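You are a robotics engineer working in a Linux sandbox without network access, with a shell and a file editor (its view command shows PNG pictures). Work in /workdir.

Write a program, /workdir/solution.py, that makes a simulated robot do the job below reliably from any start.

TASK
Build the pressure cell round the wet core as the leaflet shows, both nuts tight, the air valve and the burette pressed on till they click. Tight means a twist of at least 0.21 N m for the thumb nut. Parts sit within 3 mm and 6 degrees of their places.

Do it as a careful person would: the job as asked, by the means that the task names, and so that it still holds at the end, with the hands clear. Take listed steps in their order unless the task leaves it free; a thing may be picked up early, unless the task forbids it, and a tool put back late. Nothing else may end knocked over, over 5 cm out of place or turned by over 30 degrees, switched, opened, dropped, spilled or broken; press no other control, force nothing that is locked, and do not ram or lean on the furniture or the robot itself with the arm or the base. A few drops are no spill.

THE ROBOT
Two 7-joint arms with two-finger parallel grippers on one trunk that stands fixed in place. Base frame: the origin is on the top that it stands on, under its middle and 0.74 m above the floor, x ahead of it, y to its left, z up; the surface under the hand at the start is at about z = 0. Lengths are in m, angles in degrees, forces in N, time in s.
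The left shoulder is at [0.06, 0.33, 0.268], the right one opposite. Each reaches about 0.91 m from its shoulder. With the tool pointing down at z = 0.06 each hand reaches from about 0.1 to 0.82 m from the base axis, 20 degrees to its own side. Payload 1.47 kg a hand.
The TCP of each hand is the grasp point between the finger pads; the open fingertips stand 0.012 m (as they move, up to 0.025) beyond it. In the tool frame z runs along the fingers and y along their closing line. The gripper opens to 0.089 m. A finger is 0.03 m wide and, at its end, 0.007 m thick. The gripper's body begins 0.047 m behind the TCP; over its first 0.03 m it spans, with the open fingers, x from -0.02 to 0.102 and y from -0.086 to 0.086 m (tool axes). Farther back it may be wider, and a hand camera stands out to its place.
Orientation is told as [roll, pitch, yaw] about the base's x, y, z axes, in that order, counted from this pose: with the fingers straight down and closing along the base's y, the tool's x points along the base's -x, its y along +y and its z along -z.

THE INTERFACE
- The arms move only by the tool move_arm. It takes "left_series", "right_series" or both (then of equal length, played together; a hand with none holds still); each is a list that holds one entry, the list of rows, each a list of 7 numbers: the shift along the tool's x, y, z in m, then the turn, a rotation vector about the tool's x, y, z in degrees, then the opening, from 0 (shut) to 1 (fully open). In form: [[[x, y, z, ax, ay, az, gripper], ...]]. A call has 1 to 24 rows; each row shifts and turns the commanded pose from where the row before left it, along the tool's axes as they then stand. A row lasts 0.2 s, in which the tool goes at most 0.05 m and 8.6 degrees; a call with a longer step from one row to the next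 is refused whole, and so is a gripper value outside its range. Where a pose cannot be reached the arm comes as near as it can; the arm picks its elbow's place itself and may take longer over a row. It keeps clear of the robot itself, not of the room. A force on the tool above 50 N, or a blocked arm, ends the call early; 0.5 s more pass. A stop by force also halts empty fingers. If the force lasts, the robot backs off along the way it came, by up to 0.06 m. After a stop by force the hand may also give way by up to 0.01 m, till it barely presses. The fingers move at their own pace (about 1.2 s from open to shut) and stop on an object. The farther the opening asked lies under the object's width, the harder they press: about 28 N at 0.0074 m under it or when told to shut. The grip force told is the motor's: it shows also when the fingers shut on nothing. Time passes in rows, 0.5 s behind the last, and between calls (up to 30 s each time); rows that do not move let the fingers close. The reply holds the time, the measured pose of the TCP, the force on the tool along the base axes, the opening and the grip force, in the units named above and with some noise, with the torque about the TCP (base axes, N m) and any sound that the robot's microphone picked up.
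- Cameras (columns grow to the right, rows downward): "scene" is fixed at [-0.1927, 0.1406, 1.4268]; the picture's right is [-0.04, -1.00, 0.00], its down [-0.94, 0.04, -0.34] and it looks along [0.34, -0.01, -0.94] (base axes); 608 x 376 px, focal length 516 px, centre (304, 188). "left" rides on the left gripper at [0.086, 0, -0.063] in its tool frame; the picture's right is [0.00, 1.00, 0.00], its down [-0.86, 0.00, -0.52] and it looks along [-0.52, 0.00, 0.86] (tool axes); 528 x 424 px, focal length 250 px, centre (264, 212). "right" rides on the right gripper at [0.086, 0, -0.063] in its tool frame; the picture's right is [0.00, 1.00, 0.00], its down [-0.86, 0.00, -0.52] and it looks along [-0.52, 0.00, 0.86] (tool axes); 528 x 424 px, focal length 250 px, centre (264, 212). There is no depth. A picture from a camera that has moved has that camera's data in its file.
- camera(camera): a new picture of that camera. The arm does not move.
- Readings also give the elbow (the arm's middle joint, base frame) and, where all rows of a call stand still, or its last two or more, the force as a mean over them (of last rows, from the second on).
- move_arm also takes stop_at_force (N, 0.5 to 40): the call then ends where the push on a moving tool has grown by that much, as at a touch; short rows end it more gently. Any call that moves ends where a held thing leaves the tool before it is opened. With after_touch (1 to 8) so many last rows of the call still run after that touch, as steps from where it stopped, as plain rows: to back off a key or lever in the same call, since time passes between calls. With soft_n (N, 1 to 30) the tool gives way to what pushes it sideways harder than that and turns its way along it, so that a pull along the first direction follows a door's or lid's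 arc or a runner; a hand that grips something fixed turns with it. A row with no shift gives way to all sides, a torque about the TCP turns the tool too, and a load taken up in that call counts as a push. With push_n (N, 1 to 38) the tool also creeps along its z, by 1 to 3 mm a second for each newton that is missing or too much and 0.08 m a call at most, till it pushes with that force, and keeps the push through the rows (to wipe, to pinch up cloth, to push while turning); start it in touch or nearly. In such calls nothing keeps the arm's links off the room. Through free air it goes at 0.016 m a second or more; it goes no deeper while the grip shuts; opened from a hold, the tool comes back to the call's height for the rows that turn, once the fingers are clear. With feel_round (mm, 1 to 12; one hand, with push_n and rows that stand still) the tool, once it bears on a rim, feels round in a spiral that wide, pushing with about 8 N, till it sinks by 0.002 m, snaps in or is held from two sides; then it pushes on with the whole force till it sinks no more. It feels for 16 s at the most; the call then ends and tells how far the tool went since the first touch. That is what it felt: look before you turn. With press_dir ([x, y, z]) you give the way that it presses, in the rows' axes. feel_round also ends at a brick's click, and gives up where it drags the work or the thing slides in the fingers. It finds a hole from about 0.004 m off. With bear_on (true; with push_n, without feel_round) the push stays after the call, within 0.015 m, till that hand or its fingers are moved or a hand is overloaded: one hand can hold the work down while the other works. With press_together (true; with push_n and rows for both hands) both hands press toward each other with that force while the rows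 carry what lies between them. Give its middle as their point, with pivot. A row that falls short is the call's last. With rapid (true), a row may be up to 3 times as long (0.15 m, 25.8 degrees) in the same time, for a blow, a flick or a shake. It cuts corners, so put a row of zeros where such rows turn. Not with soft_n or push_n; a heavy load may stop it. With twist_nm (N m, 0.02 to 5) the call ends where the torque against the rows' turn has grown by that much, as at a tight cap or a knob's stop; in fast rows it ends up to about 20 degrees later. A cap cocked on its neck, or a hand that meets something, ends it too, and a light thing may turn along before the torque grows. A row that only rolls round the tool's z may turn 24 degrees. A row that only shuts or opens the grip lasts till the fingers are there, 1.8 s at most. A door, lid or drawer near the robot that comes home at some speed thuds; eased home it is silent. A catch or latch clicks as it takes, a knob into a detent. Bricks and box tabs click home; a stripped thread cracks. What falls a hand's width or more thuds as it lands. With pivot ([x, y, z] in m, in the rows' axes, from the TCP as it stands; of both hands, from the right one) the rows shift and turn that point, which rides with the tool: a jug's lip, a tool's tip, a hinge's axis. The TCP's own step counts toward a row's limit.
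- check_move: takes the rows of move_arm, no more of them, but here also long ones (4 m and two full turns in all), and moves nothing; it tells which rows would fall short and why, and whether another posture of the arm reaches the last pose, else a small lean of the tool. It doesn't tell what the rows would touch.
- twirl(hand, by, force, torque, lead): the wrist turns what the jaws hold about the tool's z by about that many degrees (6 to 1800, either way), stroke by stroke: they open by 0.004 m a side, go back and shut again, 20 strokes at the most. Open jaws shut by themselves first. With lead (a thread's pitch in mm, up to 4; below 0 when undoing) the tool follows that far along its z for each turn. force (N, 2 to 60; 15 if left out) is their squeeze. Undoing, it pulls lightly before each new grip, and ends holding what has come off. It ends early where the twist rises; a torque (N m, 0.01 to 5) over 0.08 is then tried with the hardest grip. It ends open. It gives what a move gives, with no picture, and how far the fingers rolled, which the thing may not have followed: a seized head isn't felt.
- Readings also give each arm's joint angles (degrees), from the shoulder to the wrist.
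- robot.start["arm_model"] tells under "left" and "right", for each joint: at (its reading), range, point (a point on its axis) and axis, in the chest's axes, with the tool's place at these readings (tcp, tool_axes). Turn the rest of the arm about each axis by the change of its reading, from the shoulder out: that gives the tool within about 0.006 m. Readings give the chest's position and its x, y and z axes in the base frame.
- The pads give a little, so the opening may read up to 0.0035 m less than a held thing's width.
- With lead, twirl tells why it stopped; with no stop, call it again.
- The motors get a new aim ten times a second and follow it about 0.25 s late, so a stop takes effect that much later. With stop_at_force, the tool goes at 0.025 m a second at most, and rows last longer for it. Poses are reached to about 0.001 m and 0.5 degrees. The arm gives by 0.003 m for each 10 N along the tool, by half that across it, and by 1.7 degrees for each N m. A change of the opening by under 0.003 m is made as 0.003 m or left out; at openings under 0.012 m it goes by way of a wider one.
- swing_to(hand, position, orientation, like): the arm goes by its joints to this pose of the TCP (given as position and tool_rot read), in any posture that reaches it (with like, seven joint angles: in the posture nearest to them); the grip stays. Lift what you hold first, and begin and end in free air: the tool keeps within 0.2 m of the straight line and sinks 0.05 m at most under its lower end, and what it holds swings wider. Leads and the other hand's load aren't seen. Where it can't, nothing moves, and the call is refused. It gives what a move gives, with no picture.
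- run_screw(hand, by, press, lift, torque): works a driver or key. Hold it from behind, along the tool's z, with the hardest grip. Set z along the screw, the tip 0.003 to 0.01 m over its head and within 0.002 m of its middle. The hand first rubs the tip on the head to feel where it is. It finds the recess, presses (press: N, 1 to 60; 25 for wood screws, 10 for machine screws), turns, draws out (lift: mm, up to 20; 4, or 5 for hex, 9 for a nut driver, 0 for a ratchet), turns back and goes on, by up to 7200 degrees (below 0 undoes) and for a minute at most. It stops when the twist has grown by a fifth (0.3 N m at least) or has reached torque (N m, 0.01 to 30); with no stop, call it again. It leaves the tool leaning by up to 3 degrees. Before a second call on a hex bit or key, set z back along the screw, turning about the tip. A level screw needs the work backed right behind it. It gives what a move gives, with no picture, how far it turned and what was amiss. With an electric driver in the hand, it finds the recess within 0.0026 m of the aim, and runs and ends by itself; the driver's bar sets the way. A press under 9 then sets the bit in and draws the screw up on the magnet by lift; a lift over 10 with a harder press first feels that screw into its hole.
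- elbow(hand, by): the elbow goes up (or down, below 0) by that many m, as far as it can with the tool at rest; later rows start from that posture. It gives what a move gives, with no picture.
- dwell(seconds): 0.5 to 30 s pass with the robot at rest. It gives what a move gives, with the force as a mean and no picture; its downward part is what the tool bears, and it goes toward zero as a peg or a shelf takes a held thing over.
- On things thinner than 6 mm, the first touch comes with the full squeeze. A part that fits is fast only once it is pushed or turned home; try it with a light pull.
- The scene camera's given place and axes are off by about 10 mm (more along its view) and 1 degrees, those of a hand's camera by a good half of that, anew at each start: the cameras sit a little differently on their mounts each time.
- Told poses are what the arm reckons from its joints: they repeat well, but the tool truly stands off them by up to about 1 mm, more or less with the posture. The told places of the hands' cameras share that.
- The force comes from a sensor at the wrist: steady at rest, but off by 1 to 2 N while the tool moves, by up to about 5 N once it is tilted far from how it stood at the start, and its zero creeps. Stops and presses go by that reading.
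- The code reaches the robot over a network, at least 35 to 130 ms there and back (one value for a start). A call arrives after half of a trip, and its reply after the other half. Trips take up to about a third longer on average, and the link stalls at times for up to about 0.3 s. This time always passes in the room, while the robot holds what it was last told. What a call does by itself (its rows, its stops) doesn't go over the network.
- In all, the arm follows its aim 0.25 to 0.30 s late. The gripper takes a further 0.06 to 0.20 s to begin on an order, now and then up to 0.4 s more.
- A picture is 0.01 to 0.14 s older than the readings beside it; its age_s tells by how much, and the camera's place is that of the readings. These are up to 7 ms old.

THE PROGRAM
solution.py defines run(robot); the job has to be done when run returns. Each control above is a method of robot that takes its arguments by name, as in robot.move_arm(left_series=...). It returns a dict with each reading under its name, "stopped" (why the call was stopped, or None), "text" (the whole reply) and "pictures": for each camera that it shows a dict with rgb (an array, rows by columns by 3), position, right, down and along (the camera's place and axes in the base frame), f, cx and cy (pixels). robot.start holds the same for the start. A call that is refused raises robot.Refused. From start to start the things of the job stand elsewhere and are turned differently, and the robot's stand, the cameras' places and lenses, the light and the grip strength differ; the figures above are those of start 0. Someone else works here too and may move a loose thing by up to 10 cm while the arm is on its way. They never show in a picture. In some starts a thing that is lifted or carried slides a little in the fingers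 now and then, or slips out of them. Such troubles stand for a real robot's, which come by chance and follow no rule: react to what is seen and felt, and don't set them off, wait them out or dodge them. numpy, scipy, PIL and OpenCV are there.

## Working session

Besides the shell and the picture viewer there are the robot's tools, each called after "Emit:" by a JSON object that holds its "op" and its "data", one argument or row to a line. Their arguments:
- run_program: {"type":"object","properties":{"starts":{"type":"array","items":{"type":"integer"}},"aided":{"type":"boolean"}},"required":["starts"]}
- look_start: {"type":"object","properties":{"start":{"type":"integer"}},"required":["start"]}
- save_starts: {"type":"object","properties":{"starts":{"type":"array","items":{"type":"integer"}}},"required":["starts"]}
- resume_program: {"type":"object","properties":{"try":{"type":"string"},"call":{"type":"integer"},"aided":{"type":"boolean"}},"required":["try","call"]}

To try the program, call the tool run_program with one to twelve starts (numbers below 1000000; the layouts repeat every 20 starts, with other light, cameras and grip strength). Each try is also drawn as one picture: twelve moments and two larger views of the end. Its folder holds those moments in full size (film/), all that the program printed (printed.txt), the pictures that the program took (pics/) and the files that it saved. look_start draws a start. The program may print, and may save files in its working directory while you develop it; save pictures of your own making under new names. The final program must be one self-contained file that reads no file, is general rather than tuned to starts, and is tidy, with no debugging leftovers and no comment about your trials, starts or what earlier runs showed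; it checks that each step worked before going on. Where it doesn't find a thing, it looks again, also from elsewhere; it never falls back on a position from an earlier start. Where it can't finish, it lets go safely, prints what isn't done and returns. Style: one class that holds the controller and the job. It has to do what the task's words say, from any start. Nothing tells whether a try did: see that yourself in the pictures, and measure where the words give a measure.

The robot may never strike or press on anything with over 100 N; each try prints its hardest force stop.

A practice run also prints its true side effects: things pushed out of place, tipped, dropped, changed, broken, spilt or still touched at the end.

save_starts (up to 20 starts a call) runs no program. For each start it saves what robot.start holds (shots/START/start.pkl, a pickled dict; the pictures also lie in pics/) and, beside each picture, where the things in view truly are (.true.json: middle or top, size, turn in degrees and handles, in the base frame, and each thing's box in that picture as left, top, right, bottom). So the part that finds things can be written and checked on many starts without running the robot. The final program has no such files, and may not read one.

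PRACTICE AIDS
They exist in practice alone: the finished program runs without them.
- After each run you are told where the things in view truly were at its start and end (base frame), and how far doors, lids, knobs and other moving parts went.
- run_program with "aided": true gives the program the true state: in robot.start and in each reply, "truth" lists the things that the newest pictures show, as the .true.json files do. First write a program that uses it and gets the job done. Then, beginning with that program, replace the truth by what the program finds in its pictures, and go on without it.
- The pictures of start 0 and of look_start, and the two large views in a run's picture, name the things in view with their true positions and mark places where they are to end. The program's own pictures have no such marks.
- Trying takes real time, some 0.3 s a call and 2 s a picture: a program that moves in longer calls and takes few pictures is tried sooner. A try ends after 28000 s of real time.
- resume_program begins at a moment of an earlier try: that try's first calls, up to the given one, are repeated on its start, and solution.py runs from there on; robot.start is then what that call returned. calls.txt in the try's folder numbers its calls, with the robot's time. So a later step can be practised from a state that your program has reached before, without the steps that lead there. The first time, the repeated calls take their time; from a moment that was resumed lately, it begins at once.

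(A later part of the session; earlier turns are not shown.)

```bash
cd /workdir; sed -n 925,1424p solution.py | head -c 29900
```

```text
    def match(self, sights, frame, shape, span, mounted=False):
        """Slides a body over the table by up to a span; returns its best score, from 0 to 1, and that pose.

        The score asks for the body's paints within its outline and, unless it is mounted, for the table round it.
        """
        steps = np.linspace(-span, span, 9)
        shifts = np.array(list(product(steps, steps, [0])))
        corners = np.array([solid.middle + sign * solid.half for solid in shape for sign in (-1, 1)])
        middle = carry(frame, (corners.max(0) + corners.min(0))[None] / 2)[0]
        radius = 0.6 * length(np.ptp(corners, axis=0)) + 0.003
        lattice = np.array(list(product(np.linspace(-radius, radius, 40), repeat=2)))
        groups = [TABLE, *{solid.paint for solid in shape} - {ANY}]
        sums, areas = np.zeros((len(groups), 2, len(shifts))), np.zeros(len(groups))
        for view, paints in sights:
            eye = self.camera(view)[:3, 3]
            rays = middle - eye + lattice @ np.linalg.svd((middle - eye)[None])[2][1:]
            depths, wanted = self.trace(eye, rays, [(frame, shape)])
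            points = eye + rays * np.where(wanted, depths, 1)[:, None]
            gap = cv2.distanceTransform((wanted == 0).reshape(40, 40).astype(np.uint8), cv2.DIST_L2, 3).ravel()
            gap = gap * radius / 20 - 1.5 * length(middle - eye) / view.f
            wanted[(gap > 0) & (gap < 0.003 + radius / 10)] = TABLE
            for i, paint in enumerate(groups):
                if (wanted == paint).any():
                    shown = self.sample(view, paints, points[wanted == paint] + shifts[:, None])
                    sums[i] += (shown & paint > 0).mean(1), (shown > 0).mean(1)
                    areas[i] += shown.shape[1]
        powers = np.r_[not mounted, areas[1:] / max(areas[1:].sum(), 1)]
        scores = np.prod(((sums[:, 0] + 0.01) / (sums[:, 1] + 0.15)) ** powers[:, None], 0)
        return scores.max(), pose(*shifts[scores.argmax()]) @ frame

    def search(self, shape, rests, levels=(0.008,), askew=False):
        """The best score and pose for a shape in the present pictures.

        It lies on the table in one of its resting poses or, if askew, it may be anywhere about one of them.
        """
        known, span, best = self.bodies(), 0.003 + 0.35 * length(shape[0].half[:2]), (0.0, None)
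        sights = [(view, self.uncovered(view, known, askew)) for view in self.views]
        region = self.table & (self.distance(GROUND, self.fixtures()) > 0.009)
        region &= askew | (self.distance(GROUND, known) > 0.002)
        free = np.array([0, 0, 0.03 * askew, askew, askew, len(rests) > 1])
        for point, near in islice(self.spots(sights, shape, region, levels) if sights else (), 3 if askew else 5):
            place = pose(*point * [1, 1, askew])
            found = max((self.match(near, place @ rest, shape, span) for rest in rests), key=first)
            for turn in (15, 15, 10) * askew + (10, 6, 3):
                middle = carry(found[1], shape[0].middle[None])[0]
                steps = [np.zeros(6)] + [sign * step for step in np.diag(free)[free > 0] for sign in (-1, 1)]
                found = max((self.match(near, about(middle, nudge(step * np.radians(turn))) @ found[1], shape,
                                        span * turn / 20) for step in steps), key=first)
            frame, share = self.fit(found[1], shape, [view for view, _ in near],
                                    0.1 * free + [span / 2, span / 2, 0, 0, 0, 0], (5, 4, 3, 2), known)
            if self.distance(carry(frame, shape[0].middle[None]), self.fixtures())[0] > 0.007:
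                best = max(best, (found[0] * share ** 0.5, frame), key=first)
        return best

    def map_table(self, views):
        """Notes where the table shows, and takes its far edges for walls."""
        seen = np.zeros(GROUND.shape[:2], np.uint8)
        for view in views:
            shown = self.sample(view, view.paints, GROUND) == TABLE
            seen |= cv2.morphologyEx(shown.astype(np.uint8), cv2.MORPH_OPEN, np.ones((5, 5)))
        _, labels, stats, _ = cv2.connectedComponentsWithStats(seen)
        seen &= stats[labels, 4] * CELL ** 2 > 0.01
        if seen.any():
            self.table = cv2.fillConvexPoly(0 * seen, cv2.convexHull(cv2.findNonZero(seen)), 1) > 0
        free = [GROUND[seen > 0][:, :2]] + [view.balls[:, :2] + side * view.balls[:, 3:]
                                            for view in views for side in product((-0.7, 0.7), repeat=2)]
        corners = cv2.approxPolyDP(cv2.convexHull(np.vstack(free).astype(np.float32)), 0.005, True)[:, 0]
        sides = np.roll(corners, -1, 0) - corners
        normals = sides[:, ::-1] * [1, -1] / length(sides)[:, None]
        self.walls = [(normal, normal @ corner) for normal, corner in zip(normals, corners)
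                      if -75 < heading(normal) < 115]

    def survey(self, places):
        """Looks at the table from high up; places that are shut off get a second chance as more is seen."""
        for _ in range(2):
            left = []
            for hand, x, y, bearing in places:
                if not self.look_at(hand, (x, y, 0), 0.47, bearing, 12):
                    left.append((hand, x, y, bearing))
                elif self.base is None:
                    self.map_table(self.views + [self.overview])
            places = left

    def find_fixed(self, name, shape, rest, least):
        rests = [pose(yaw=yaw) @ rest for yaw in YAWS]
        for places in ((), WIDER_SURVEY):
            self.survey(places)
            score, frame = self.search(shape, rests)
            if score > least:
                return frame
        raise Unfinished(f"the {name} was not found")

    def circle_base(self, hand):
        """Takes pictures of the base from above, with the wrist rolled all round."""
        views, middle = [], self.base @ pose(0.03)
        for shift, z, rolls in ((0.05, 0.3, (90,)), (-0.05, 0.3, (-90,)), (0, 0.185, (-135, -45, 45, 135))):
            goals = [pose(shift, -shift, z) @ middle @ pose(yaw=yaw) @ DOWN for yaw in YAWS]
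            joints = self.postures(hand, goals)
            free = np.flatnonzero(self.clearance(hand, joints, FULL_OPENING, planning=True, floor=self.floor) > 0.025)
            for roll in rolls if len(free) else ():
                best = free[abs(joints[free, 6] - roll).argmin()]
                if self.travel(hand, joints[best], goals[best]):
                    views.append(self.look(hand))
        return views

    def learn_room(self):
        """Finds the table, the leaflet and the base, and on the base how the hands' cameras sit."""
        self.views = [self.make_view(hand, self.robot.start["pictures"][hand]) for hand in HANDS]
        self.map_table(self.views + [self.overview])
        self.survey(SURVEY)
        self.leaflet = self.find_fixed("leaflet", SHEET, pose(y=-0.08) @ SHEET_LEAN, 0.15)
        self.base = self.find_fixed("base", BASE, pose(-0.03), 0.25)
        self.map_table(self.views)
        self.floor, slack = 0.15, [0.01, 0.01, 0, 0, 0, 0.05]
        rounds = [self.circle_base(hand) for hand in sorted(HANDS, key=lambda hand: self.arms[hand].parked)]
        self.base, share = self.fit(self.base, BASE, self.views, slack, (14, 12, 10, 8, 6, 4, 3), calibrate=True)
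        if share < 0.5:
            raise Unfinished("the base could not be measured")
        for views in rounds:
            if len(views) > 3:
                self.fit(self.base, BASE, views, [0.01, 0.01, 0, 0.002, 0.002, 0.05], (6, 4, 3, 3, 2, 2, 2),
                         calibrate=True)
        self.base = self.fit(self.base, BASE, sum(rounds, []), slack, (4, 3, 2))[0]
        self.leaflet = self.fit(self.leaflet, SHEET, self.views, slack, (8, 5, 3, 2))[0]
        self.map_table(self.views)

    @staticmethod
    def laid(kind):
        """The pose of a part that lies on its side, with its painted middle over the origin."""
        middle = 0.014 if kind is VALVE else 0.01 if kind is BURETTE else height(kind.shape) / 2
        return pose(z=kind.shape[0].half[0], pitch=90) @ pose(z=-middle)

    def locate(self, part):
        """The best score and pose for a part in the present pictures, and whether that pose is askew."""
        kind, levels = part.kind, (0.008, 0.045) if part.kind is CORE else (0.008,)
        upright = [pose(yaw=yaw) for yaw in range(0, 180 if kind is HEAD else 1, 20)]
        lying = [pose(yaw=yaw) @ self.laid(kind) for yaw in range(0, 360, 20)]
        if not part.fallen:
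            return *self.search(part.shape, lying if kind is VALVE else upright, levels), False
        flipped = [pose(z=height(kind.shape), roll=180)] * (kind in (NUT, COLLAR))
        score, frame = self.search(part.shape, upright + flipped + lying * (kind is not HEAD), (*levels, 0.028))
        leaning = [pose(yaw=yaw, pitch=pitch) @ rest @ pose(*-kind.shape[0].middle) for rest in upright[::3]
                   for pitch in ((15, 40) if kind is HEAD else (15, 45, 75)) for yaw in range(0, 360, 30)]
        other_score, other = self.search(part.shape, leaning, (0.012, 0.026, 0.04, 0.054), askew=True)
        return (other_score, other, True) if other_score > 1.15 * score else (score, frame, False)

    def find_part(self, hand, part, visited):
        """Searches the pictures for a part; one that is doubtful or has fallen is looked at from three sides."""
        for turn in (180, 60, 300, None):
            score, frame, askew = self.locate(part)
            if score > (0.27 if part.fallen or part.kind is BURETTE else 0.38) and (turn is None or not part.fallen):
                part.pose, part.askew = frame, askew
                break
            place = frame[:3, 3] if score > (0.15 if part.last is None else 0.25) else part.last
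            if turn is None or place is None:
                break
            if all(turn != other or length(place - there) > 0.04 for other, there in visited):
                visited.append((turn, place))
                any(self.look_at(each, place * [1, 1, 0], 0.3, heading(place - self.arms[hand].shoulder) + turn, 25)
                    for each in (hand, self.other(hand)))
        part.fallen |= part.pose is None and part.last is not None
        part.last = None

    def find_parts(self, hand, wanted):
        """Looks for missing parts near where they last showed, and for the wanted ones over the whole table."""
        visited = []
        for place in (None, *SURVEY, *WIDER_SURVEY):
            self.survey([place] if place else [])
            for part in self.parts:
                if part.pose is None:
                    self.find_part(hand, part, visited)
            if all(part.pose is not None for part in wanted):
                break

    def lose(self, part, place, fallen=False):
        """Notes that a part is no longer where it was, so that the pictures taken so far don't count."""
        part.pose, part.last, part.fallen = None, place[:3, 3], part.fallen or fallen
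        self.views = [] if fallen else self.views[-1:]

    def recheck(self, view):
        """Looks in a picture for loose parts that have left the table bare where they were."""
        for part in self.parts:
            if part.pose is None or part.seated or part.grasp is not None:
                continue
            others, marks = self.bodies([part]), carry(part.pose, self.balls(part.shape)[None, :, :3])
            if (self.sample(view, self.uncovered(view, others), marks) == TABLE).mean() > 0.7:
                if self.fit(part.pose, part.shape, [view], [0.003, 0.003, 0.001, 0, 0, 0], (7, 4, 3), others)[1] < 0.2:
                    self.lose(part, part.pose)

    def measure(self, part, views, reaches, gripped=False, lean=0.0):
        """Measures a part at rest anew; returns the share of its edges that are found in the last picture.

        A part that has just been gripped can only have shifted along the fingers' closing line. Any other that
        fits poorly is also tried a little to each side, since its upper rim is easily taken for its lower one.
        With a lean (rad), it may stand at about so much of a slant.
        """
        spin = 0.09 * (part.kind is HEAD or not self.stance(part.pose))
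        if part.askew or lean:
            slack = np.array([0.003, 0.003, 0.002] + [lean or 0.05] * 3)
        else:
            slack = np.array([0.003, 0.00015 if gripped else 0.003, 0, 0, 0, spin])
        pivot = pose(*(part.pose @ pose(z=part.hold.pinch))[:3, 3], heading(views[-1].frame[:, 1]))
        others, fits = self.bodies([part]), []
        for x, y in [(0, 0)] + [(0.004, 0), (0, 0.004), (-0.004, 0), (0, -0.004)] * (not gripped):
            frame = self.fit(pose(x, y) @ part.pose, part.shape, views, slack, reaches, others, pose(x, y) @ pivot)[0]
            share = self.fit(frame, part.shape, views[-1:], slack / 10, reaches[-1:], others, pivot)[1]
            fits.append((share - 0.1 if fits else share, frame))
            if share > 0.8:
                break
        share, part.pose = max(fits, key=first)
        return share

    # ------------------------------------------------------------ handling

    def holds(self, hand, part):
        return abs(self.width(hand) - part.hold.width) < 0.003 + 0.05 * part.hold.width

    def in_reach(self, hand, goal):
        series = [np.array(self.rows_to(hand, goal, 0.02), float).tolist()]
        return "fall short" not in self.robot.check_move(**{hand + "_series": series})["text"]

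    def close_in(self, hand, part, style):
        """Lowers the open fingers round a part, measuring it on the way; False where that comes to nothing."""
        planned, views = part.pose, []
        for lift in (0.06, 0, 0):
            views.append(self.look(hand))
            self.recheck(views[-1])
            if part.pose is None:
                return False
            if self.measure(part, views[-2:], (7, 5, 3, 2)) < 0.25 or length((part.pose - planned)[:3, 3]) > 0.012:
                self.lose(part, planned)
                return False
            tool = self.grasp_pose(part, style)
            if lift and not self.in_reach(hand, tool):
                return False
            tool = pose(z=lift) @ tool
            self.move(hand, tool, 0.03 if lift else 0.005, force=8 * (lift == 0), rest=2 * (lift > 0))
            if length((self.tool(hand) - tool)[:3, 3]) > 0.002:
                return False
        return True

    def approach(self, hand, part, style, posture):
        """Brings the open fingers round a part; where that fails, the hand stays clear of it."""
        part.hold = style.hold
        above = self.above(self.grasp_pose(part, style), part.hold)
        if not self.travel(hand, posture, above):
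            return False
        self.grip(hand, part.hold.wide)
        if self.close_in(hand, part, style):
            return True
        self.move(hand, pose(z=max(above[2, 3] - self.tool(hand)[2, 3], 0)) @ self.arms[hand].aim)
        return False

    def pick(self, hand, part, style, posture):
        """Takes a part and lifts it; False where that comes to nothing."""
        if not self.approach(hand, part, style, posture):
            return False
        self.grip(hand, part.hold.shut)
        if self.holds(hand, part):
            self.measure(part, [self.look(hand)], (7, 5, 3, 2, 2), gripped=True)
            part.grasp, self.arms[hand].load, self.views = self.grasp(self.tool(hand), part), part, []
        else:
            self.grip(hand, part.hold.wide)
            self.lose(part, part.pose, fallen=True)
        self.rise(hand, part.hold)
        return part.grasp is not None

    def look_at_load(self, hand):
        """Takes a picture and measures in it how the held part sits in the fingers."""
        part, view = self.arms[hand].load, self.look(hand)
        held = view.frame @ part.grasp
        pivot = view.frame @ pose(*(part.grasp @ pose(z=part.hold.pinch))[:3, 3])
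        spin, others = 0.02 * (part.kind is HEAD), self.bodies()
        slid, share = self.fit(held, part.shape, [view], [0.002, 0.0005, 0, 0, 0, spin], (9, 6, 4, 3, 2), others, pivot)
        if length((slid - held)[:3, 3] @ view.frame[:3, :3:2]) > 0.0007 or share < 0.5:
            fits = [self.fit(pose(z=-drop) @ held, part.shape, [view], [0.002, 0.0004, 0.003, 0.003, 0.06, spin],
                             (12, 9, 6, 4, 3, 2), others, pose(z=-drop) @ pivot) for drop in (0, 0.006, 0.012, 0.018)]
            slid = next(frame for frame, share in fits if share > max(best for _, best in fits) - 0.15)
        part.grasp = inverse(view.frame) @ slid
        view.fingers.append((slid, part.shape))
        return view

    def proud(self, hand, goal):
        """How far the held part stands over its goal."""
        return (self.tool(hand) @ self.arms[hand].load.grasp - goal)[2, 3]

    def push_down(self, hand, way, force):
        return self.move(hand, pose(z=-way) @ self.arms[hand].aim, 0.002, force)

    def tap_in(self, hand, goal, taps):
        """Taps on a seat, and round it, till the held part sinks in; True if it does."""
        part = self.arms[hand].load
        kind, tool = part.kind, goal @ inverse(part.grasp)
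        near = 0.012 if kind is SPACER else 0.0074 if kind in CLICKING else min(0.0025, kind.lead / 2)
        for tap in taps:
            offset = self.settle(hand, pose(z=kind.lead + 0.003) @ tap @ tool)
            self.move(hand, pose(z=-0.004) @ offset @ tap @ tool, 0.0015, force=10 if kind in CLICKING else 4)
            proud = self.proud(hand, goal)
            if kind not in CLICKING and min(near, 0.0045) < proud < kind.lead - 0.0035:
                self.push_down(hand, proud + 0.005, 12)
            if not self.holds(hand, part):
                break
            if self.clicked or self.proud(hand, goal) < near:
                return True
            self.move(hand, pose(z=kind.lead + 0.003 - self.proud(hand, goal)) @ self.arms[hand].aim, 0.005)
        return False

    def press_home(self, hand, goal):
        """Presses the held part on, harder and harder, till it clicks."""
        for force in (14, 20, 26, 32, 38):
            self.push_down(hand, 0.016, force)
            if self.clicked:
                self.push_down(hand, 0.012, force)
            if self.clicked or self.proud(hand, goal) < -0.004:
                break
        return self.clicked

    def insert(self, hand, part, goal):
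        """Lowers the held part onto its seat; returns the seat as it was measured, or None."""
        kind, views, place = part.kind, [self.look_at_load(hand)], inverse(self.base) @ goal
        for count in (7, 18, len(TAPS)):
            self.move(hand, pose(z=kind.lead + 0.006) @ goal @ inverse(part.grasp), 0.03, rest=2)
            if not self.holds(hand, part):
                break
            views, self.clicked = [views[0], self.look_at_load(hand)], False
            goal = self.fit(self.base, BASE, views, [0.002, 0.002, 0.001, 0.001, 0.001, 0.005], (6, 4, 3, 2, 2),
                            self.bodies(), pose(*goal[:3, 3]))[0] @ place
            if self.tap_in(hand, goal, TAPS[:count]) and (kind not in CLICKING or self.press_home(hand, goal)):
                return goal
            self.move(hand, pose(z=kind.lead + 0.006 - self.proud(hand, goal)) @ self.arms[hand].aim, 0.005)
        return None

    def release(self, hand, frame):
        """Lets the held part go where it is, and draws back."""
        arm = self.arms[hand]
        part, arm.load = arm.load, None
        part.pose, part.grasp, part.askew, part.fallen, self.views = frame, None, False, True, []
        self.grip(hand, part.hold.wide - 0.005)
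        if frame is not None and self.on_edge(part):
            self.move(hand, arm.aim @ pose(z=-0.02), 0.005)
        self.rise(hand, part.hold)

    def shows(self, part, frame, views):
        """Whether the pictures show a part at about this pose on the base, where it is then measured."""
        part.pose = frame
        score = self.match([(view, view.paints) for view in views], frame, part.shape, 0.002, mounted=True)[0]
        return score > 0.2 and self.measure(part, views, (5, 4, 3, 2), lean=0.2 * (part.kind is VALVE)) > 0.25

    def inspect(self, hand, part, goal):
        """Checks in new pictures that a part is in its place on the base.

        One that is in doubt is looked at from two more sides, and so is the valve, which can click on at a slant.
        """
        views, bearing = [self.look(hand)], heading(goal[:3, 3] - self.arms[hand].shoulder)
        found = part.kind is not VALVE and self.shows(part, goal, views)
        if not found:
            more = [self.look_at(hand, goal[:3, 3], 0.22, bearing + turn, 40) for turn in (-45, 45)]
            found = self.shows(part, goal, [view for view in more if view] or views)
        if found:
            part.seated = length((part.pose - goal)[:3, 3]) < 0.003 and incline(part.pose) < 3.2
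        else:
            self.lose(part, goal, fallen=True)

    def deliver(self, hand, part, seat):
        """Takes the held part to its seat or, failing that, to a clear spot or back."""
        for detour, goals in enumerate(chain(self.destinations(part, seat), [part.pose[None]])):
            ways = self.placings(hand, part, part.hold, part.grasp, goals) if detour or part.hold.final else []
            for _, goal, posture in ways[:9:3]:
                if not self.holds(hand, part):
                    break
                if not self.travel(hand, posture, self.above(goal @ inverse(part.grasp), part.hold)):
                    continue
                if not self.in_reach(hand, goal @ inverse(part.grasp)):
                    continue
                if detour:
                    self.look_at_load(hand)
                    self.move(hand, pose(z=0.015) @ goal @ inverse(part.grasp), 0.03)
                    self.push_down(hand, 0.025, 4)
                    if self.holds(hand, part):
                        return self.release(hand, goal)
                    break
                goal = self.insert(hand, part, goal)
                if goal is not None:
                    self.release(hand, goal)
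                    return self.inspect(hand, part, goal)
                self.rise(hand, part.hold)
                break
        if self.holds(hand, part):
            raise Unfinished(f"the {part.kind.name} could not be set down")
        place = self.tool(hand)
        self.release(hand, None)
        self.lose(part, place, fallen=True)

    # ----------------------------------------------------------------- job

    def install(self, kind, place):
        """Puts one part of a kind in its place on the base."""
        shunned, hand = set(), "left"
        for _ in range(10):
            parts = [part for part in self.parts if part.kind is kind and not part.seated]
            self.find_parts(hand, parts)
            part = min(parts, key=lambda part: part.pose is None)
            if part.pose is None:
                raise Unfinished(f"the {kind.name} was not found")
            way, before = self.plan(part, self.base @ place, shunned), part.pose
            if way is None:
                self.lose(part, before, fallen=True)
                shunned.clear()
                continue
            hand, style, posture = way
            if self.pick(hand, part, style, posture):
                self.deliver(hand, part, self.base @ place)
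            if part.pose is None or length((part.pose - before)[:3, 3]) > 0.015:
                shunned.clear()
            else:
                shunned |= {(hand, style._replace(yaw=(style.yaw + turn) % 360, tilt=style.tilt + lean))
                            for turn in (-30, -15, 0, 15, 30) for lean in (-5, 0, 5)}
            if part.seated:
                return
        raise Unfinished(f"the {kind.name} could not be brought into its place")

    def reach_nut(self, nut):
        """Brings a hand's open fingers round a nut on its stud; returns that hand and the posture over it."""
        styles = [Style(NUT.hold, yaw) for yaw in YAWS]
        tools, options = [self.grasp_pose(nut, style) for style in styles], []
        for hand in HANDS:
            merits, postures = self.rate(hand, tools, nut, NUT.hold, NUT.hold.wide)
            bonus = np.maximum(merits, 0).mean() - 0.15 * self.arms[hand].parked
            ways = [(merit + bonus - abs(posture[6]) / 300, hand, style, posture)
                    for merit, style, posture in zip(merits, styles, postures) if merit > 0]
            options += sorted(ways, key=first, reverse=True)[:6:3]
        for _, hand, style, posture in sorted(options, key=first, reverse=True):
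            if self.approach(hand, nut, style, posture):
                return hand, posture, self.grasp_pose(nut, style)
            if nut.pose is None:
                break
        raise Unfinished("a thumb nut could not be reached")

    def twirl(self, nut, degrees):
        """Turns a nut on by up to so many degrees; returns how far the fingers went and the twist that stopped them."""
        if nut.reach is None:
            hand, posture, tool = self.reach_nut(nut)
        else:
            hand, posture, tool = nut.reach
            if not (self.travel(hand, posture, self.above(tool, NUT.hold))
                    and self.move(hand, pose(z=0.02) @ tool) and self.move(hand, tool, 0.005, force=8)):
                raise Unfinished("a thumb nut could not be reached")
        rolled, stopped = 0, ""
        while degrees - rolled > 20 and not stopped:
            self.reply = self.robot.twirl(hand=hand, by=min(degrees - rolled, 1800), force=20, torque=TWIST_ASKED,
                                          lead=THREAD_MM)
            rolled, stopped = rolled + abs(self.reply["fingers rolled"]), self.reply["stopped"] or ""
        sunk = pose(z=-rolled / 360 * THREAD_MM / 1000)
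        nut.pose, nut.reach = sunk @ nut.pose, (hand, posture, sunk @ tool)
        self.arms[hand].aim = self.tool(hand)
        self.grip(hand, NUT.hold.wide)
        self.rise(hand, NUT.hold)
        told = re.search(r"([\d.]+) N m", stopped)
        return rolled, TWIST_ASKED if "rose to the torque" in stopped else float(told[1]) if told else 0.0

    def tighten(self):
        """Runs both nuts down evenly, so that the head stays level, till neither turns any more."""
        nuts = [part for part in self.parts if part.kind is NUT]
        for nut in nuts:
            self.twirl(nut, FREE_RUN)
        for _ in range(8):
            results = [self.twirl(nut, 240) for nut in nuts]
            if all(rolled < 60 and twist > TWIST_ENOUGH for rolled, twist in results):
                break
        else:
            raise Unfinished("the thumb nuts did not come tight")
        if any(nut.pose[2, 3] > NUT.seats[0][1] - 0.003 for nut in nuts):
            raise Unfinished("a thumb nut has jammed high on its stud")

    def stand_back(self):
        """Sets down what is still held and draws both arms back."""
        for hand in sorted(HANDS, key=lambda hand: self.arms[hand].parked):
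            part = self.arms[hand].load
            if part:
                self.push_down(hand, self.tool(hand)[2, 3], 4)
                self.release(hand, self.tool(hand) @ part.grasp)
            self.park(hand)

    def build(self):
        steps = [(f"fit the {kind.name}", self.install, kind, pose(x, 0, z)) for kind in KINDS for x, z in kind.seats]
        steps.insert(-len(CLICKING), ("tighten the thumb nuts", self.tighten))
        steps.insert(0, ("find the base", self.learn_room))
        try:
            while steps:
                _, action, *arguments = steps[0]
                action(*arguments)
                steps.pop(0)
        except (Unfinished, self.robot.Refused) as trouble:
            print(f"Stopped: {trouble}. Not done: {', '.join(step[0] for step in steps)}.")
        self.stand_back()


def run(robot):
    CellBuilder(robot).build()
```

```bash
cd /workdir; ls runs/051_start271 runs/051_start271/film | head -40; for s in 271; do grep -n -i "force\b.*stop\|stopped" runs/051_start$s/calls.txt | head -20 | cut -c1-250; done; sed -n 1,6p runs/051_start271/calls.txt | cut -c1-300; grep -n twirl runs/051_start268/calls.txt | cut -c1-300
```

```text
runs/051_start271:
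calls.txt
film
film.png
pics
printed.txt
solution.py

runs/051_start271/film:
00_0s.png
01_30s.png
02_66s.png
03_104s.png
04_131s.png
05_163s.png
06_233s.png
07_297s.png
08_369s.png
09_540s.png
10_879s.png
11_993s.png
1 1.7 s swing_to
2 3.4 s swing_to
3 10.0 s swing_to
4 10.1 s camera
5 12.7 s swing_to
6 12.8 s camera
336:336 525.5 s twirl
337:337 587.5 s twirl
349:349 663.7 s twirl
350:350 725.4 s twirl
356:356 751.7 s twirl
362:362 777.2 s twirl
368:368 800.4 s twirl
374:374 820.2 s twirl
380:380 838.7 s twirl
386:386 860.1 s twirl
```

View /workdir/runs/051_start268/film.png

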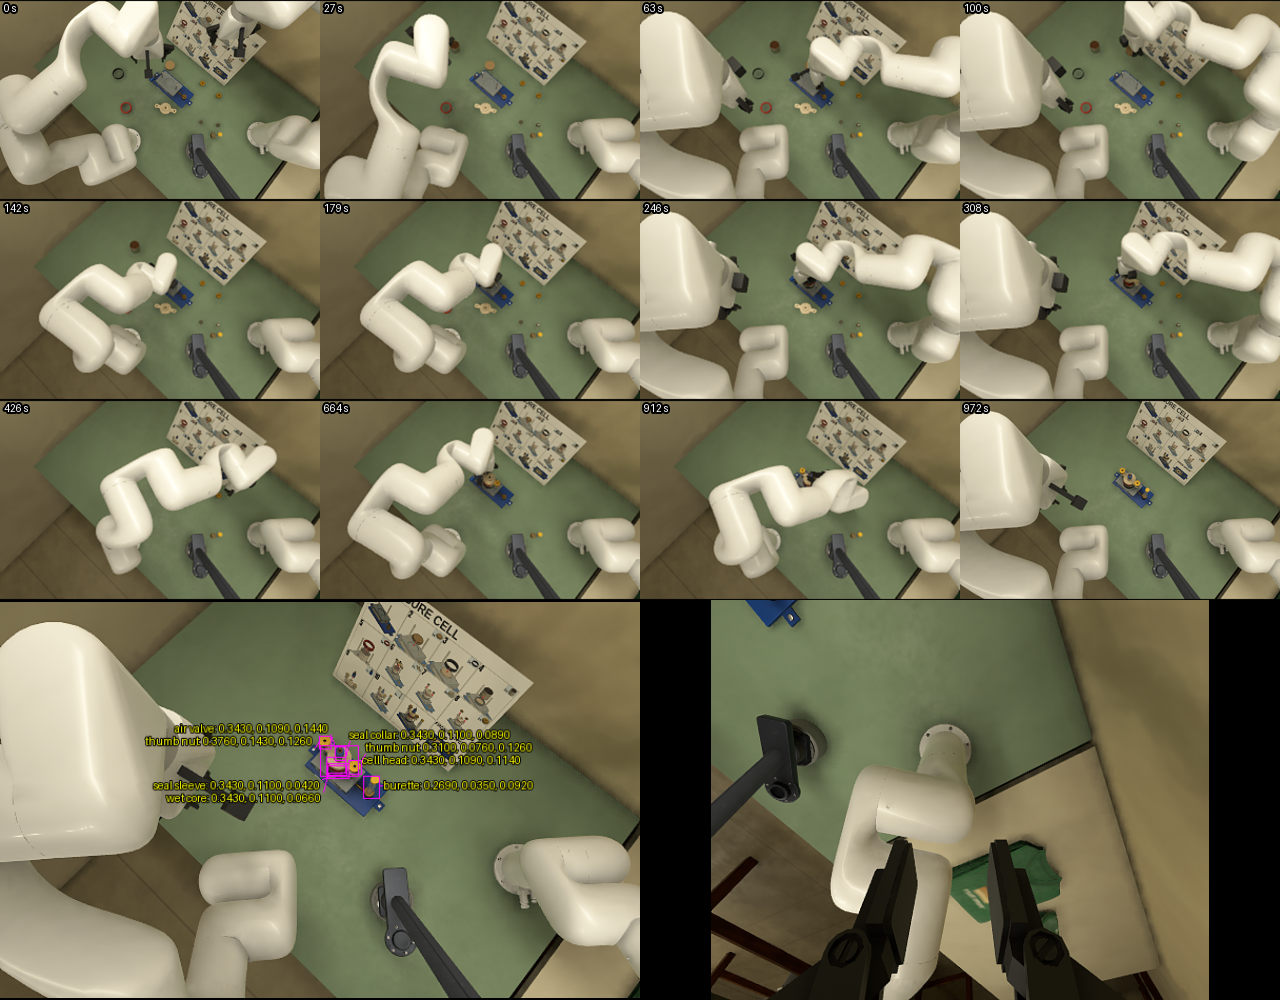

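View /workdir/runs/051_start271/film.png

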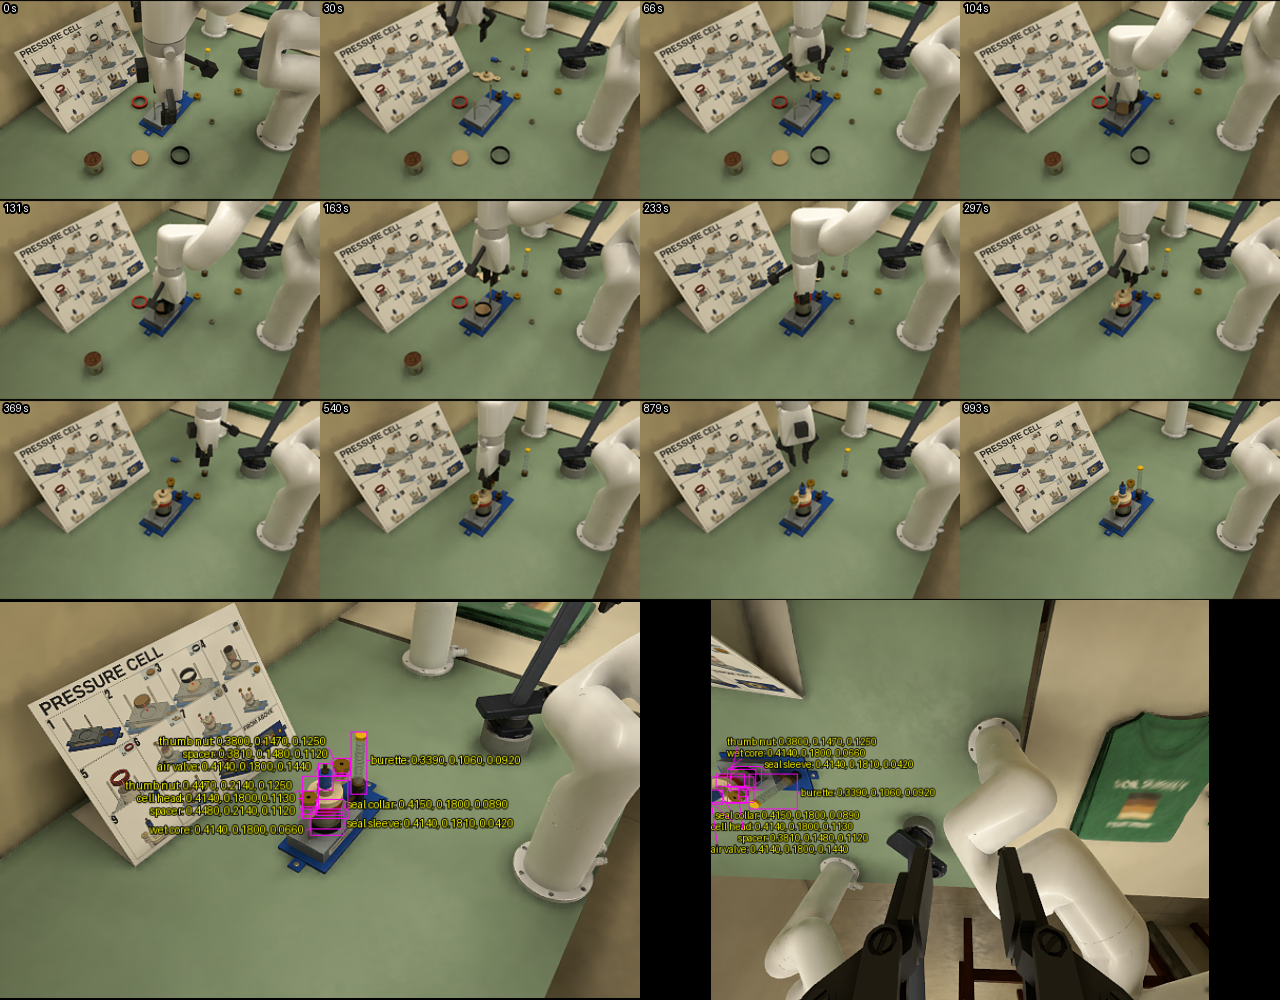

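```bash
cd /workdir; awk '{printf "%s:%s:%s ", $1,$2,substr($4,1,2)} END{print ""}' runs/051_start271/calls.txt | fold -w 220; ls runs/051_start271/pics | grep png | tr '\n' ' ' | cut -c1-2500
```

```text
1:1.7:sw 2:3.4:sw 3:10.0:sw 4:10.1:ca 5:12.7:sw 6:12.8:ca 7:14.5:sw 8:16.2:sw 9:18.4:sw 10:18.5:ca 11:21.4:sw 12:21.4:ca 13:23.4:sw 14:25.0:sw 15:25.1:ca 16:29.9:sw 17:30.0:ca 18:34.5:sw 19:34.6:ca 20:36.4:sw 21:36.5:ca 
22:39.1:sw 23:39.2:ca 24:41.9:sw 25:42.0:ca 26:44.6:sw 27:44.7:ca 28:47.0:sw 29:50.0:sw 30:50.1:ca 31:54.6:sw 32:54.7:ca 33:57.4:sw 34:57.5:ca 35:60.1:sw 36:60.2:ca 37:62.9:sw 38:63.0:ca 39:65.7:sw 40:65.7:ca 41:84.8:sw 
42:86.9:sw 43:88.3:mo 44:88.4:ca 45:88.7:ch 46:90.6:mo 47:90.7:ca 48:94.1:mo 49:94.2:ca 50:95.3:mo 51:97.3:mo 52:97.4:ca 53:99.2:mo 54:101.4:sw 55:101.5:ch 56:101.6:ca 57:103.7:mo 58:103.8:ca 59:105.0:mo 60:106.0:mo 61:1
07.1:mo 62:109.2:mo 63:110.5:mo 64:111.9:mo 65:112.0:ca 66:114.2:sw 67:115.6:mo 68:115.7:ca 69:116.1:ch 70:117.9:mo 71:118.0:ca 72:121.5:mo 73:121.6:ca 74:122.8:mo 75:124.2:mo 76:124.3:ca 77:126.0:mo 78:128.2:sw 79:128.3
:ch 80:128.4:ca 81:131.4:mo 82:131.5:ca 83:132.8:mo 84:133.8:mo 85:134.8:mo 86:136.6:mo 87:137.4:mo 88:138.5:mo 89:139.5:mo 90:140.5:mo 91:142.4:mo 92:143.2:mo 93:144.2:mo 94:145.2:mo 95:146.2:mo 96:148.1:mo 97:148.9:mo 
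98:149.9:mo 99:150.9:mo 100:152.0:mo 101:154.0:mo 102:155.0:mo 103:156.0:mo 104:157.0:mo 105:158.1:mo 106:160.6:mo 107:161.8:mo 108:163.2:mo 109:163.3:ca 110:166.8:sw 111:169.2:mo 112:169.3:ca 113:169.7:ch 114:171.5:mo 1
15:171.6:ca 116:175.2:mo 117:175.3:ca 118:176.5:mo 119:178.4:mo 120:178.5:ca 121:180.4:mo 122:183.9:sw 123:184.0:ch 124:184.1:ca 125:186.0:mo 126:186.1:ca 127:187.4:mo 128:188.4:mo 129:189.4:mo 130:191.0:mo 131:191.8:mo 
132:192.8:mo 133:193.9:mo 134:194.9:mo 135:196.6:mo 136:197.4:mo 137:198.4:mo 138:199.5:mo 139:200.5:mo 140:201.9:mo 141:202.8:mo 142:203.8:mo 143:204.8:mo 144:205.8:mo 145:208.5:mo 146:209.5:mo 147:210.9:mo 148:211.0:ca
 149:213.4:sw 150:214.8:mo 151:214.9:ca 152:215.2:ch 153:217.0:mo 154:217.1:ca 155:220.5:mo 156:220.6:ca 157:221.6:mo 158:223.0:mo 159:223.1:ca 160:224.8:mo 161:226.9:sw 162:226.9:ch 163:227.0:ca 164:228.9:mo 165:229.0:c
a 166:231.1:mo 167:232.1:mo 168:233.1:mo 169:235.8:mo 170:237.0:mo 171:238.2:mo 172:238.3:ca 173:241.3:sw 174:242.9:mo 175:243.0:ca 176:243.4:ch 177:245.2:mo 178:245.3:ca 179:248.9:mo 180:249.0:ca 181:250.3:mo 182:251.8:
mo 183:251.8:ca 184:253.6:mo 185:255.3:sw 186:255.4:ch 187:255.5:ca 188:257.1:mo 189:257.2:ca 190:258.4:mo 191:259.4:mo 192:260.5:mo 193:265.9:mo 194:267.1:mo 195:268.3:mo 196:269.3:mo 197:269.4:ca 198:273.1:sw 199:274.7
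:sw 200:277.0:sw 201:279.4:mo 202:279.5:ca 203:279.7:ch 204:281.6:mo 205:281.7:ca 206:285.0:mo 207:285.1:ca 208:286.1:mo 209:287.5:mo 210:287.6:ca 211:289.5:mo 212:292.7:sw 213:292.8:ch 214:292.9:ca 215:294.4:mo 216:294.
5:ca 217:295.7:mo 218:296.7:mo 219:297.8:mo 220:302.1:mo 221:303.3:mo 222:304.5:mo 223:304.6:ca 224:307.8:sw 225:308.8:mo 226:308.9:ca 227:309.1:ch 228:310.9:mo 229:311.0:ca 230:314.3:mo 231:314.4:ca 232:315.5:mo 233:316
.9:mo 234:317.0:ca 235:318.7:mo 236:321.4:sw 237:321.5:ch 238:321.6:ca 239:323.1:mo 240:323.1:ca 241:324.4:mo 242:325.4:mo 243:326.4:mo 244:330.8:mo 245:332.0:mo 246:333.4:mo 247:333.4:ca 248:336.6:sw 249:338.1:sw 250:33
9.1:mo 251:339.2:ca 252:339.4:ch 253:341.2:mo 254:341.3:ca 255:344.6:mo 256:344.7:ca 257:345.7:mo 258:346.9:mo 259:347.0:ca 260:348.7:mo 261:350.0:sw 262:352.0:sw 263:352.1:ch 264:352.2:ca 265:354.7:mo 266:354.8:ca 267:3
56.0:mo 268:357.0:mo 269:358.1:mo 270:360.0:mo 271:361.0:mo 272:362.3:mo 273:362.4:ca 274:367.9:sw 275:369.0:mo 276:369.1:ca 277:369.3:ch 278:371.1:mo 279:371.2:ca 280:374.5:mo 281:374.6:ca 282:376.3:mo 283:378.5:sw 284:
379.3:mo 285:379.4:ca 286:379.6:ch 287:381.4:mo 288:381.5:ca 289:384.8:mo 290:384.9:ca 291:385.8:mo 292:387.3:mo 293:387.4:ca 294:389.1:mo 295:391.1:sw 296:393.8:sw 297:393.9:ch 298:394.0:ca 299:395.7:mo 300:395.8:ca 301
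:397.0:mo 302:398.1:mo 303:399.1:mo 304:400.8:mo 305:402.0:mo 306:403.8:mo 307:403.9:ca 308:406.2:sw 309:407.2:mo 310:407.3:ca 311:407.5:ch 312:408.7:mo 313:408.8:ca 314:412.1:mo 315:412.2:ca 316:413.2:mo 317:477.3:tw 31
8:539.6:tw 319:540.4:mo 320:541.6:mo 321:544.6:sw 322:545.4:mo 323:545.5:ca 324:545.7:ch 325:547.0:mo 326:547.0:ca 327:550.4:mo 328:550.5:ca 329:551.4:mo 330:615.2:tw 331:678.7:tw 332:679.5:mo 333:680.7:mo 334:683.4:sw 3
35:684.5:mo 336:685.9:mo 337:704.6:tw 338:705.5:mo 339:706.6:mo 340:708.6:sw 341:709.7:mo 342:711.2:mo 343:730.0:tw 344:730.8:mo 345:732.0:mo 346:734.0:sw 347:735.0:mo 348:736.4:mo 349:755.1:tw 350:756.0:mo 351:757.1:mo 
352:759.2:sw 353:760.2:mo 354:761.6:mo 355:790.5:tw 356:791.3:mo 357:792.5:mo 358:794.0:sw 359:795.1:mo 360:796.5:mo 361:813.2:tw 362:814.1:mo 363:815.3:mo 364:816.9:sw 365:817.9:mo 366:819.3:mo 367:831.7:tw 368:832.6:mo
 369:833.7:mo 370:837.8:sw 371:838.8:mo 372:838.9:ca 373:839.1:ch 374:841.0:mo 375:841.0:ca 376:844.4:mo 377:844.5:ca 378:845.5:mo 379:846.9:mo 380:847.0:ca 381:848.7:mo 382:851.9:sw 383:852.0:ch 384:852.1:ca 385:853.8:m
o 386:853.9:ca 387:855.1:mo 388:856.1:mo 389:857.1:mo 390:859.7:mo 391:861.6:mo 392:863.8:mo 393:865.6:mo 394:867.5:mo 395:868.7:mo 396:868.8:ca 397:873.4:sw 398:873.5:ca 399:879.4:sw 400:879.5:ca 401:883.4:sw 402:884.4:
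mo 403:884.5:ca 404:884.7:ch 405:885.9:mo 406:886.0:ca 407:889.3:mo 408:889.4:ca 409:890.5:mo 410:891.9:mo 411:892.0:ca 412:893.3:mo 413:894.4:sw 414:894.4:ch 415:894.5:ca 416:896.2:mo 417:896.3:ca 418:897.6:mo 419:898.6
:mo 420:899.6:mo 421:902.1:mo 422:903.1:mo 423:904.1:mo 424:905.1:mo 425:906.1:mo 426:908.5:mo 427:909.3:mo 428:910.4:mo 429:911.4:mo 430:912.4:mo 431:914.9:mo 432:915.7:mo 433:916.7:mo 434:917.7:mo 435:918.8:mo 436:921.
2:mo 437:922.0:mo 438:923.0:mo 439:924.0:mo 440:925.1:mo 441:926.8:mo 442:927.8:mo 443:928.8:mo 444:929.8:mo 445:930.9:mo 446:933.6:mo 447:935.7:mo 448:938.1:mo 449:941.0:mo 450:943.4:mo 451:945.8:mo 452:947.5:mo 453:948
.7:mo 454:949.9:mo 455:949.9:ca 456:954.2:sw 457:954.3:ca 458:960.2:sw 459:960.3:ca 460:962.9:sw 461:964.2:mo 462:964.2:ca 463:964.4:ch 464:966.3:mo 465:966.4:ca 466:969.7:mo 467:969.8:ca 468:970.7:mo 469:972.4:mo 470:97
2.4:ca 471:974.2:mo 472:976.3:sw 473:976.4:ch 474:976.4:ca 475:978.6:mo 476:978.6:ca 477:979.9:mo 478:980.9:mo 479:981.9:mo 480:984.8:mo 481:986.5:mo 482:988.1:mo 483:989.5:mo 484:991.1:mo 485:991.2:ca 486:993.3:sw 
000_left.png 000_right.png 000_scene.png 005_right.png 007_right.png 012_left.png 015_left.png 018_left.png 021_left.png 023_left.png 026_left.png 028_left.png 031_left.png 033_left.png 037_right.png 040_right.png 042_right.png 045_right.png 047_right.png 050_right.png 055_left.png 059_left.png 061_left.png 065_left.png 069_left.png 072_left.png 080_left.png 084_left.png 087_left.png 089_left.png 093_left.png 097_left.png 100_left.png 131_left.png 134_left.png 137_left.png 140_left.png 143_left.png 147_left.png 150_left.png 174_left.png 177_left.png 180_left.png 183_left.png 186_left.png 190_left.png 192_left.png 200_left.png 203_left.png 206_left.png 209_left.png 212_left.png 216_left.png 218_left.png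 227_left.png 232_right.png 236_right.png 238_right.png 241_right.png 245_right.png 247_right.png 255_right.png 258_right.png 261_right.png 264_right.png 267_right.png 271_right.png 273_right.png 281_right.png 285_right.png 288_right.png 290_right.png 293_right.png 299_right.png 301_right.png 308_right.png 312_right.png 315_right.png 317_right.png 321_right.png 324_right.png 326_right.png 329_right.png 335_right.png 337_right.png 344_right.png 347_right.png 350_right.png 353_right.png 363_right.png 366_right.png 368_right.png 417_right.png 420_right.png 422_right.png 425_right.png 429_right.png 431_right.png 441_right.png 443_right.png 446_right.png 449_right.png 452_right.png 454_right.png 457_right.png 461_right.png 463_right.png 502_right.png 504_right.png 506_right.png 509_right.png 512_right.png 514_right.png 517_right.png 522_right.png 524_right.png 533_right.png 
```

```bash
cd /workdir; cat src/x_dev.py; cat src/t53.py; cat src/z_run.py
```

```text
import pickle,time,traceback,os
np.set_printoptions(precision=4,suppress=True,linewidth=200)
T0=time.time();TR=open('trace.txt','w',buffering=1);DEPTH=[0];PICS=[];CTX=[]
def say(*a): print('  '*DEPTH[0],*a,file=TR)
def short(x):
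    if isinstance(x,SimpleNamespace): return x.kind.name if hasattr(x,'kind') else 'view%s'%getattr(x,'n','')
    if isinstance(x,Kind): return x.name
    if isinstance(x,Style): return 'S(%s%d,%d,%g)'%('' if x.hold.final else 'w%g,low%g,'%(x.hold.width,x.hold.low),x.yaw,x.tilt,x.aside)
    if isinstance(x,set): return str(len(x))
    if isinstance(x,np.ndarray): return 'P%s/%d'%(x[:3,3].round(4),round(np.degrees(np.arccos(np.clip(abs(x[2,2]),0,1))))) if x.shape==(4,4) else str(x.round(0).astype(int)) if x.shape==(7,) else 'arr'
    if isinstance(x,(tuple,list)): return '('+','.join(short(y) for y in x[:5])+')' if not isinstance(x,Solid) else 's'
    if isinstance(x,(float,np.floating)): return '%.4g'%x
    return str(x)[:60]
class Spy:
    def __init__(s,r): s.r=r;s.start=r.start;s.Refused=r.Refused;s.n=0;s.clock=r.start['clock'];s.truth=None
    def __getattr__(s,n):
        f=getattr(s.r,n)
        def g(**k):
            try: r=f(**k)
            except s.r.Refused as e:
                say('REFUSED',n,{a:np.round(b,2).tolist() if isinstance(b,list) else b for a,b in k.items() if 'series' not in a},e);raise
            s.n+=1;s.clock=r.get('clock',s.clock);s.truth=r.get('truth',s.truth)
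            h=k.get('hand') or ('left' if 'left_series' in k else 'right')
            o={a:b for a,b in k.items() if 'series' not in a and a not in('hand','press_dir')}
            if n=='check_move' and 'every row' not in r['text']: say('CHECK',r['text'][:200])
            if n=='twirl' or (n=='move_arm' and (o or r['stopped'] or r.get('heard'))) or (n=='swing_to' and (r['stopped'] or r.get('heard'))):
                say('#%d'%s.n,n,o if n!='swing_to' else '',r[h+'_position'],r[h+'_tool_rot'],'w',r[h+'_gripper_width'],'F',r[h+'_wrist_force'],'M',r[h+'_moment'],{a:str(b)[:200 if 'feel' in a or n=='twirl' or 'push_n' in k else 45] for a,b in r.items() if not a.startswith(('left','right','chest','clock','truth','pictures','text','stopped in')) and b})
            return r
        return g
def save(s,f): pickle.dump({x:y for x,y in vars(s).items() if x not in('robot','parts','views','overview')}|{'parts':[dict(vars(p),kind=p.kind.name,shape=None,hold=None) for p in s.parts]},open(f,'wb'))
def traced(name):
    f=getattr(CellBuilder,name)
    def g(s,*a,**k):
        quiet=name in('measure','proud','holds','settle','grip','plan','lose','look_at_load','look_at','travel','park')
        if not quiet: say('>',name,short(list(a)),'t=%.0f #%d w=%.0f'%(s.robot.clock,s.robot.n,time.time()-T0));DEPTH[0]+=1;CTX.append(name)
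        g0=s.arms[a[0]].load.grasp if name=='look_at_load' else None
        if name in('install','tighten'):
            save(s,'state%d.pkl'%s.robot.n)
        try: r=f(s,*a,**k)
        finally:
            if not quiet: DEPTH[0]-=1;CTX.pop()
        if g0 is not None:
            g1=s.arms[a[0]].load.grasp;say('load',short(r),'shift',((g1-g0)[:3,3]*1000).round(2),'turn',Rotation.from_matrix(g1[:3,:3]@g0[:3,:3].T).as_rotvec(degrees=True).round(1))
        elif name=='measure': say('measure',short(list(a[:2])),short(a[0].pose),short(r))
        elif name in('travel','park','look_at'):
            if not r: say('FAILED',name,short(list(a)))
        elif quiet: say(name,short(list(a)),'=',short(r))
        elif r is not None: say('<',name,short(r))
        return r
    setattr(CellBuilder,name,g)
for _n in 'learn_room install tighten twirl find_parts plan pick approach deliver insert measure look_at_load settle press_home release inspect lose travel park look_at stand_back feel_round'.split():
    if hasattr(CellBuilder,_n): traced(_n)
_look,_search,_proud,_fit,_match=CellBuilder.look,CellBuilder.search,CellBuilder.proud,CellBuilder.fit,CellBuilder.match
def look(s,h):
    v=_look(s,h);v.n=len(PICS);a=s.arms[h]
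    PICS.append(dict(n=v.n,name=h,jpg=cv2.imencode('.png',v.rgb)[1],frame=v.frame,f=v.f,centre=v.centre,balls=v.balls,width=s.width(h),mount=a.mount,ctx='/'.join(CTX),call=s.robot.n,base=s.base,leaflet=s.leaflet,
        parts=[(p.kind.name,p.pose,p.grasp,p.seated) for p in s.parts],truth=s.robot.truth))
    return v
def search(s,shape,*a,**k):
    r=_search(s,shape,*a,**k);say('search',[k.name for k in KINDS if k.shape is shape],len(s.views),short(r),'askew'*bool(k));return r
def proud(s,*a):
    r=_proud(s,*a);say('proud %.1f side'%(r*1000),((s.tool(a[0])@s.arms[a[0]].load.grasp-a[1])[:2,3]*1000).round(2));return r
def fit(s,frame,shape,*a,**k):
    r=_fit(s,frame,shape,*a,**k)
    if shape is BASE and s.base is not None: say('base fit',((r[0]-frame)[:3,3]*1000).round(2),'%.2f'%heading((r[0]@inverse(frame))[:,0]),'share %.2f'%r[1])
    return r
def match(s,*a,**k):
    r=_match(s,*a,**k)
    if k: say('match %.2f'%r[0])
    return r
CellBuilder.look,CellBuilder.search,CellBuilder.proud,CellBuilder.fit,CellBuilder.match=look,search,proud,fit,match
RESUME=None
def restore(robot,path):
    st=pickle.load(open(path,'rb'));c=CellBuilder.__new__(CellBuilder);K={k.name:k for k in KINDS}
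    parts=[SimpleNamespace(**dict(dict(fallen=False,askew=False,reach=None)|p,kind=K[p['kind']],shape=K[p['kind']].shape,hold=K[p['kind']].hold)) for p in st.pop('parts')]
    c.bumps=0;vars(c).update(st,robot=robot,parts=parts,views=[]);robot.n=int(path.split('state')[-1][:-4]);return c
def run(robot):
    robot=Spy(robot);t=time.process_time()
    try:
        if RESUME: resumed(restore(robot,RESUME))
        else: CellBuilder(robot).build()
    except Exception: traceback.print_exc();say(traceback.format_exc())
    print('END cpu=%.0f wall=%.0f'%(time.process_time()-t,time.time()-T0));pickle.dump(PICS,open('pics.pkl','wb'))
import sys,glob,re
for d in sorted(glob.glob('/workdir/runs/%s*'%sys.argv[1])):
    L=[l.split() for l in open(d+'/calls.txt') if l[0].isdigit()]
    s=''.join({'camera':'c','move_arm':'m','swing_to':'s','check_move':'k','twirl':'t'}[l[3]] for l in L)
    a=s.index('mck')
    print(d[-8:],len(s),'picks',len(re.findall('ckmcmcm+cm',s)),'look-rounds',[m.start()+1 for m in re.finditer('(s+c){3,}',s) if m.start()>a],'long',[(m.start()+1,len(m[0])) for m in re.finditer('m{25,}',s)])


def run(robot):
    CellBuilder(robot).build()
```

```bash
cd /workdir; cat > solution.py <<'E'
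def run(robot):
    print(robot.start["text"][:1500])
E
```

```text
(no output)
```

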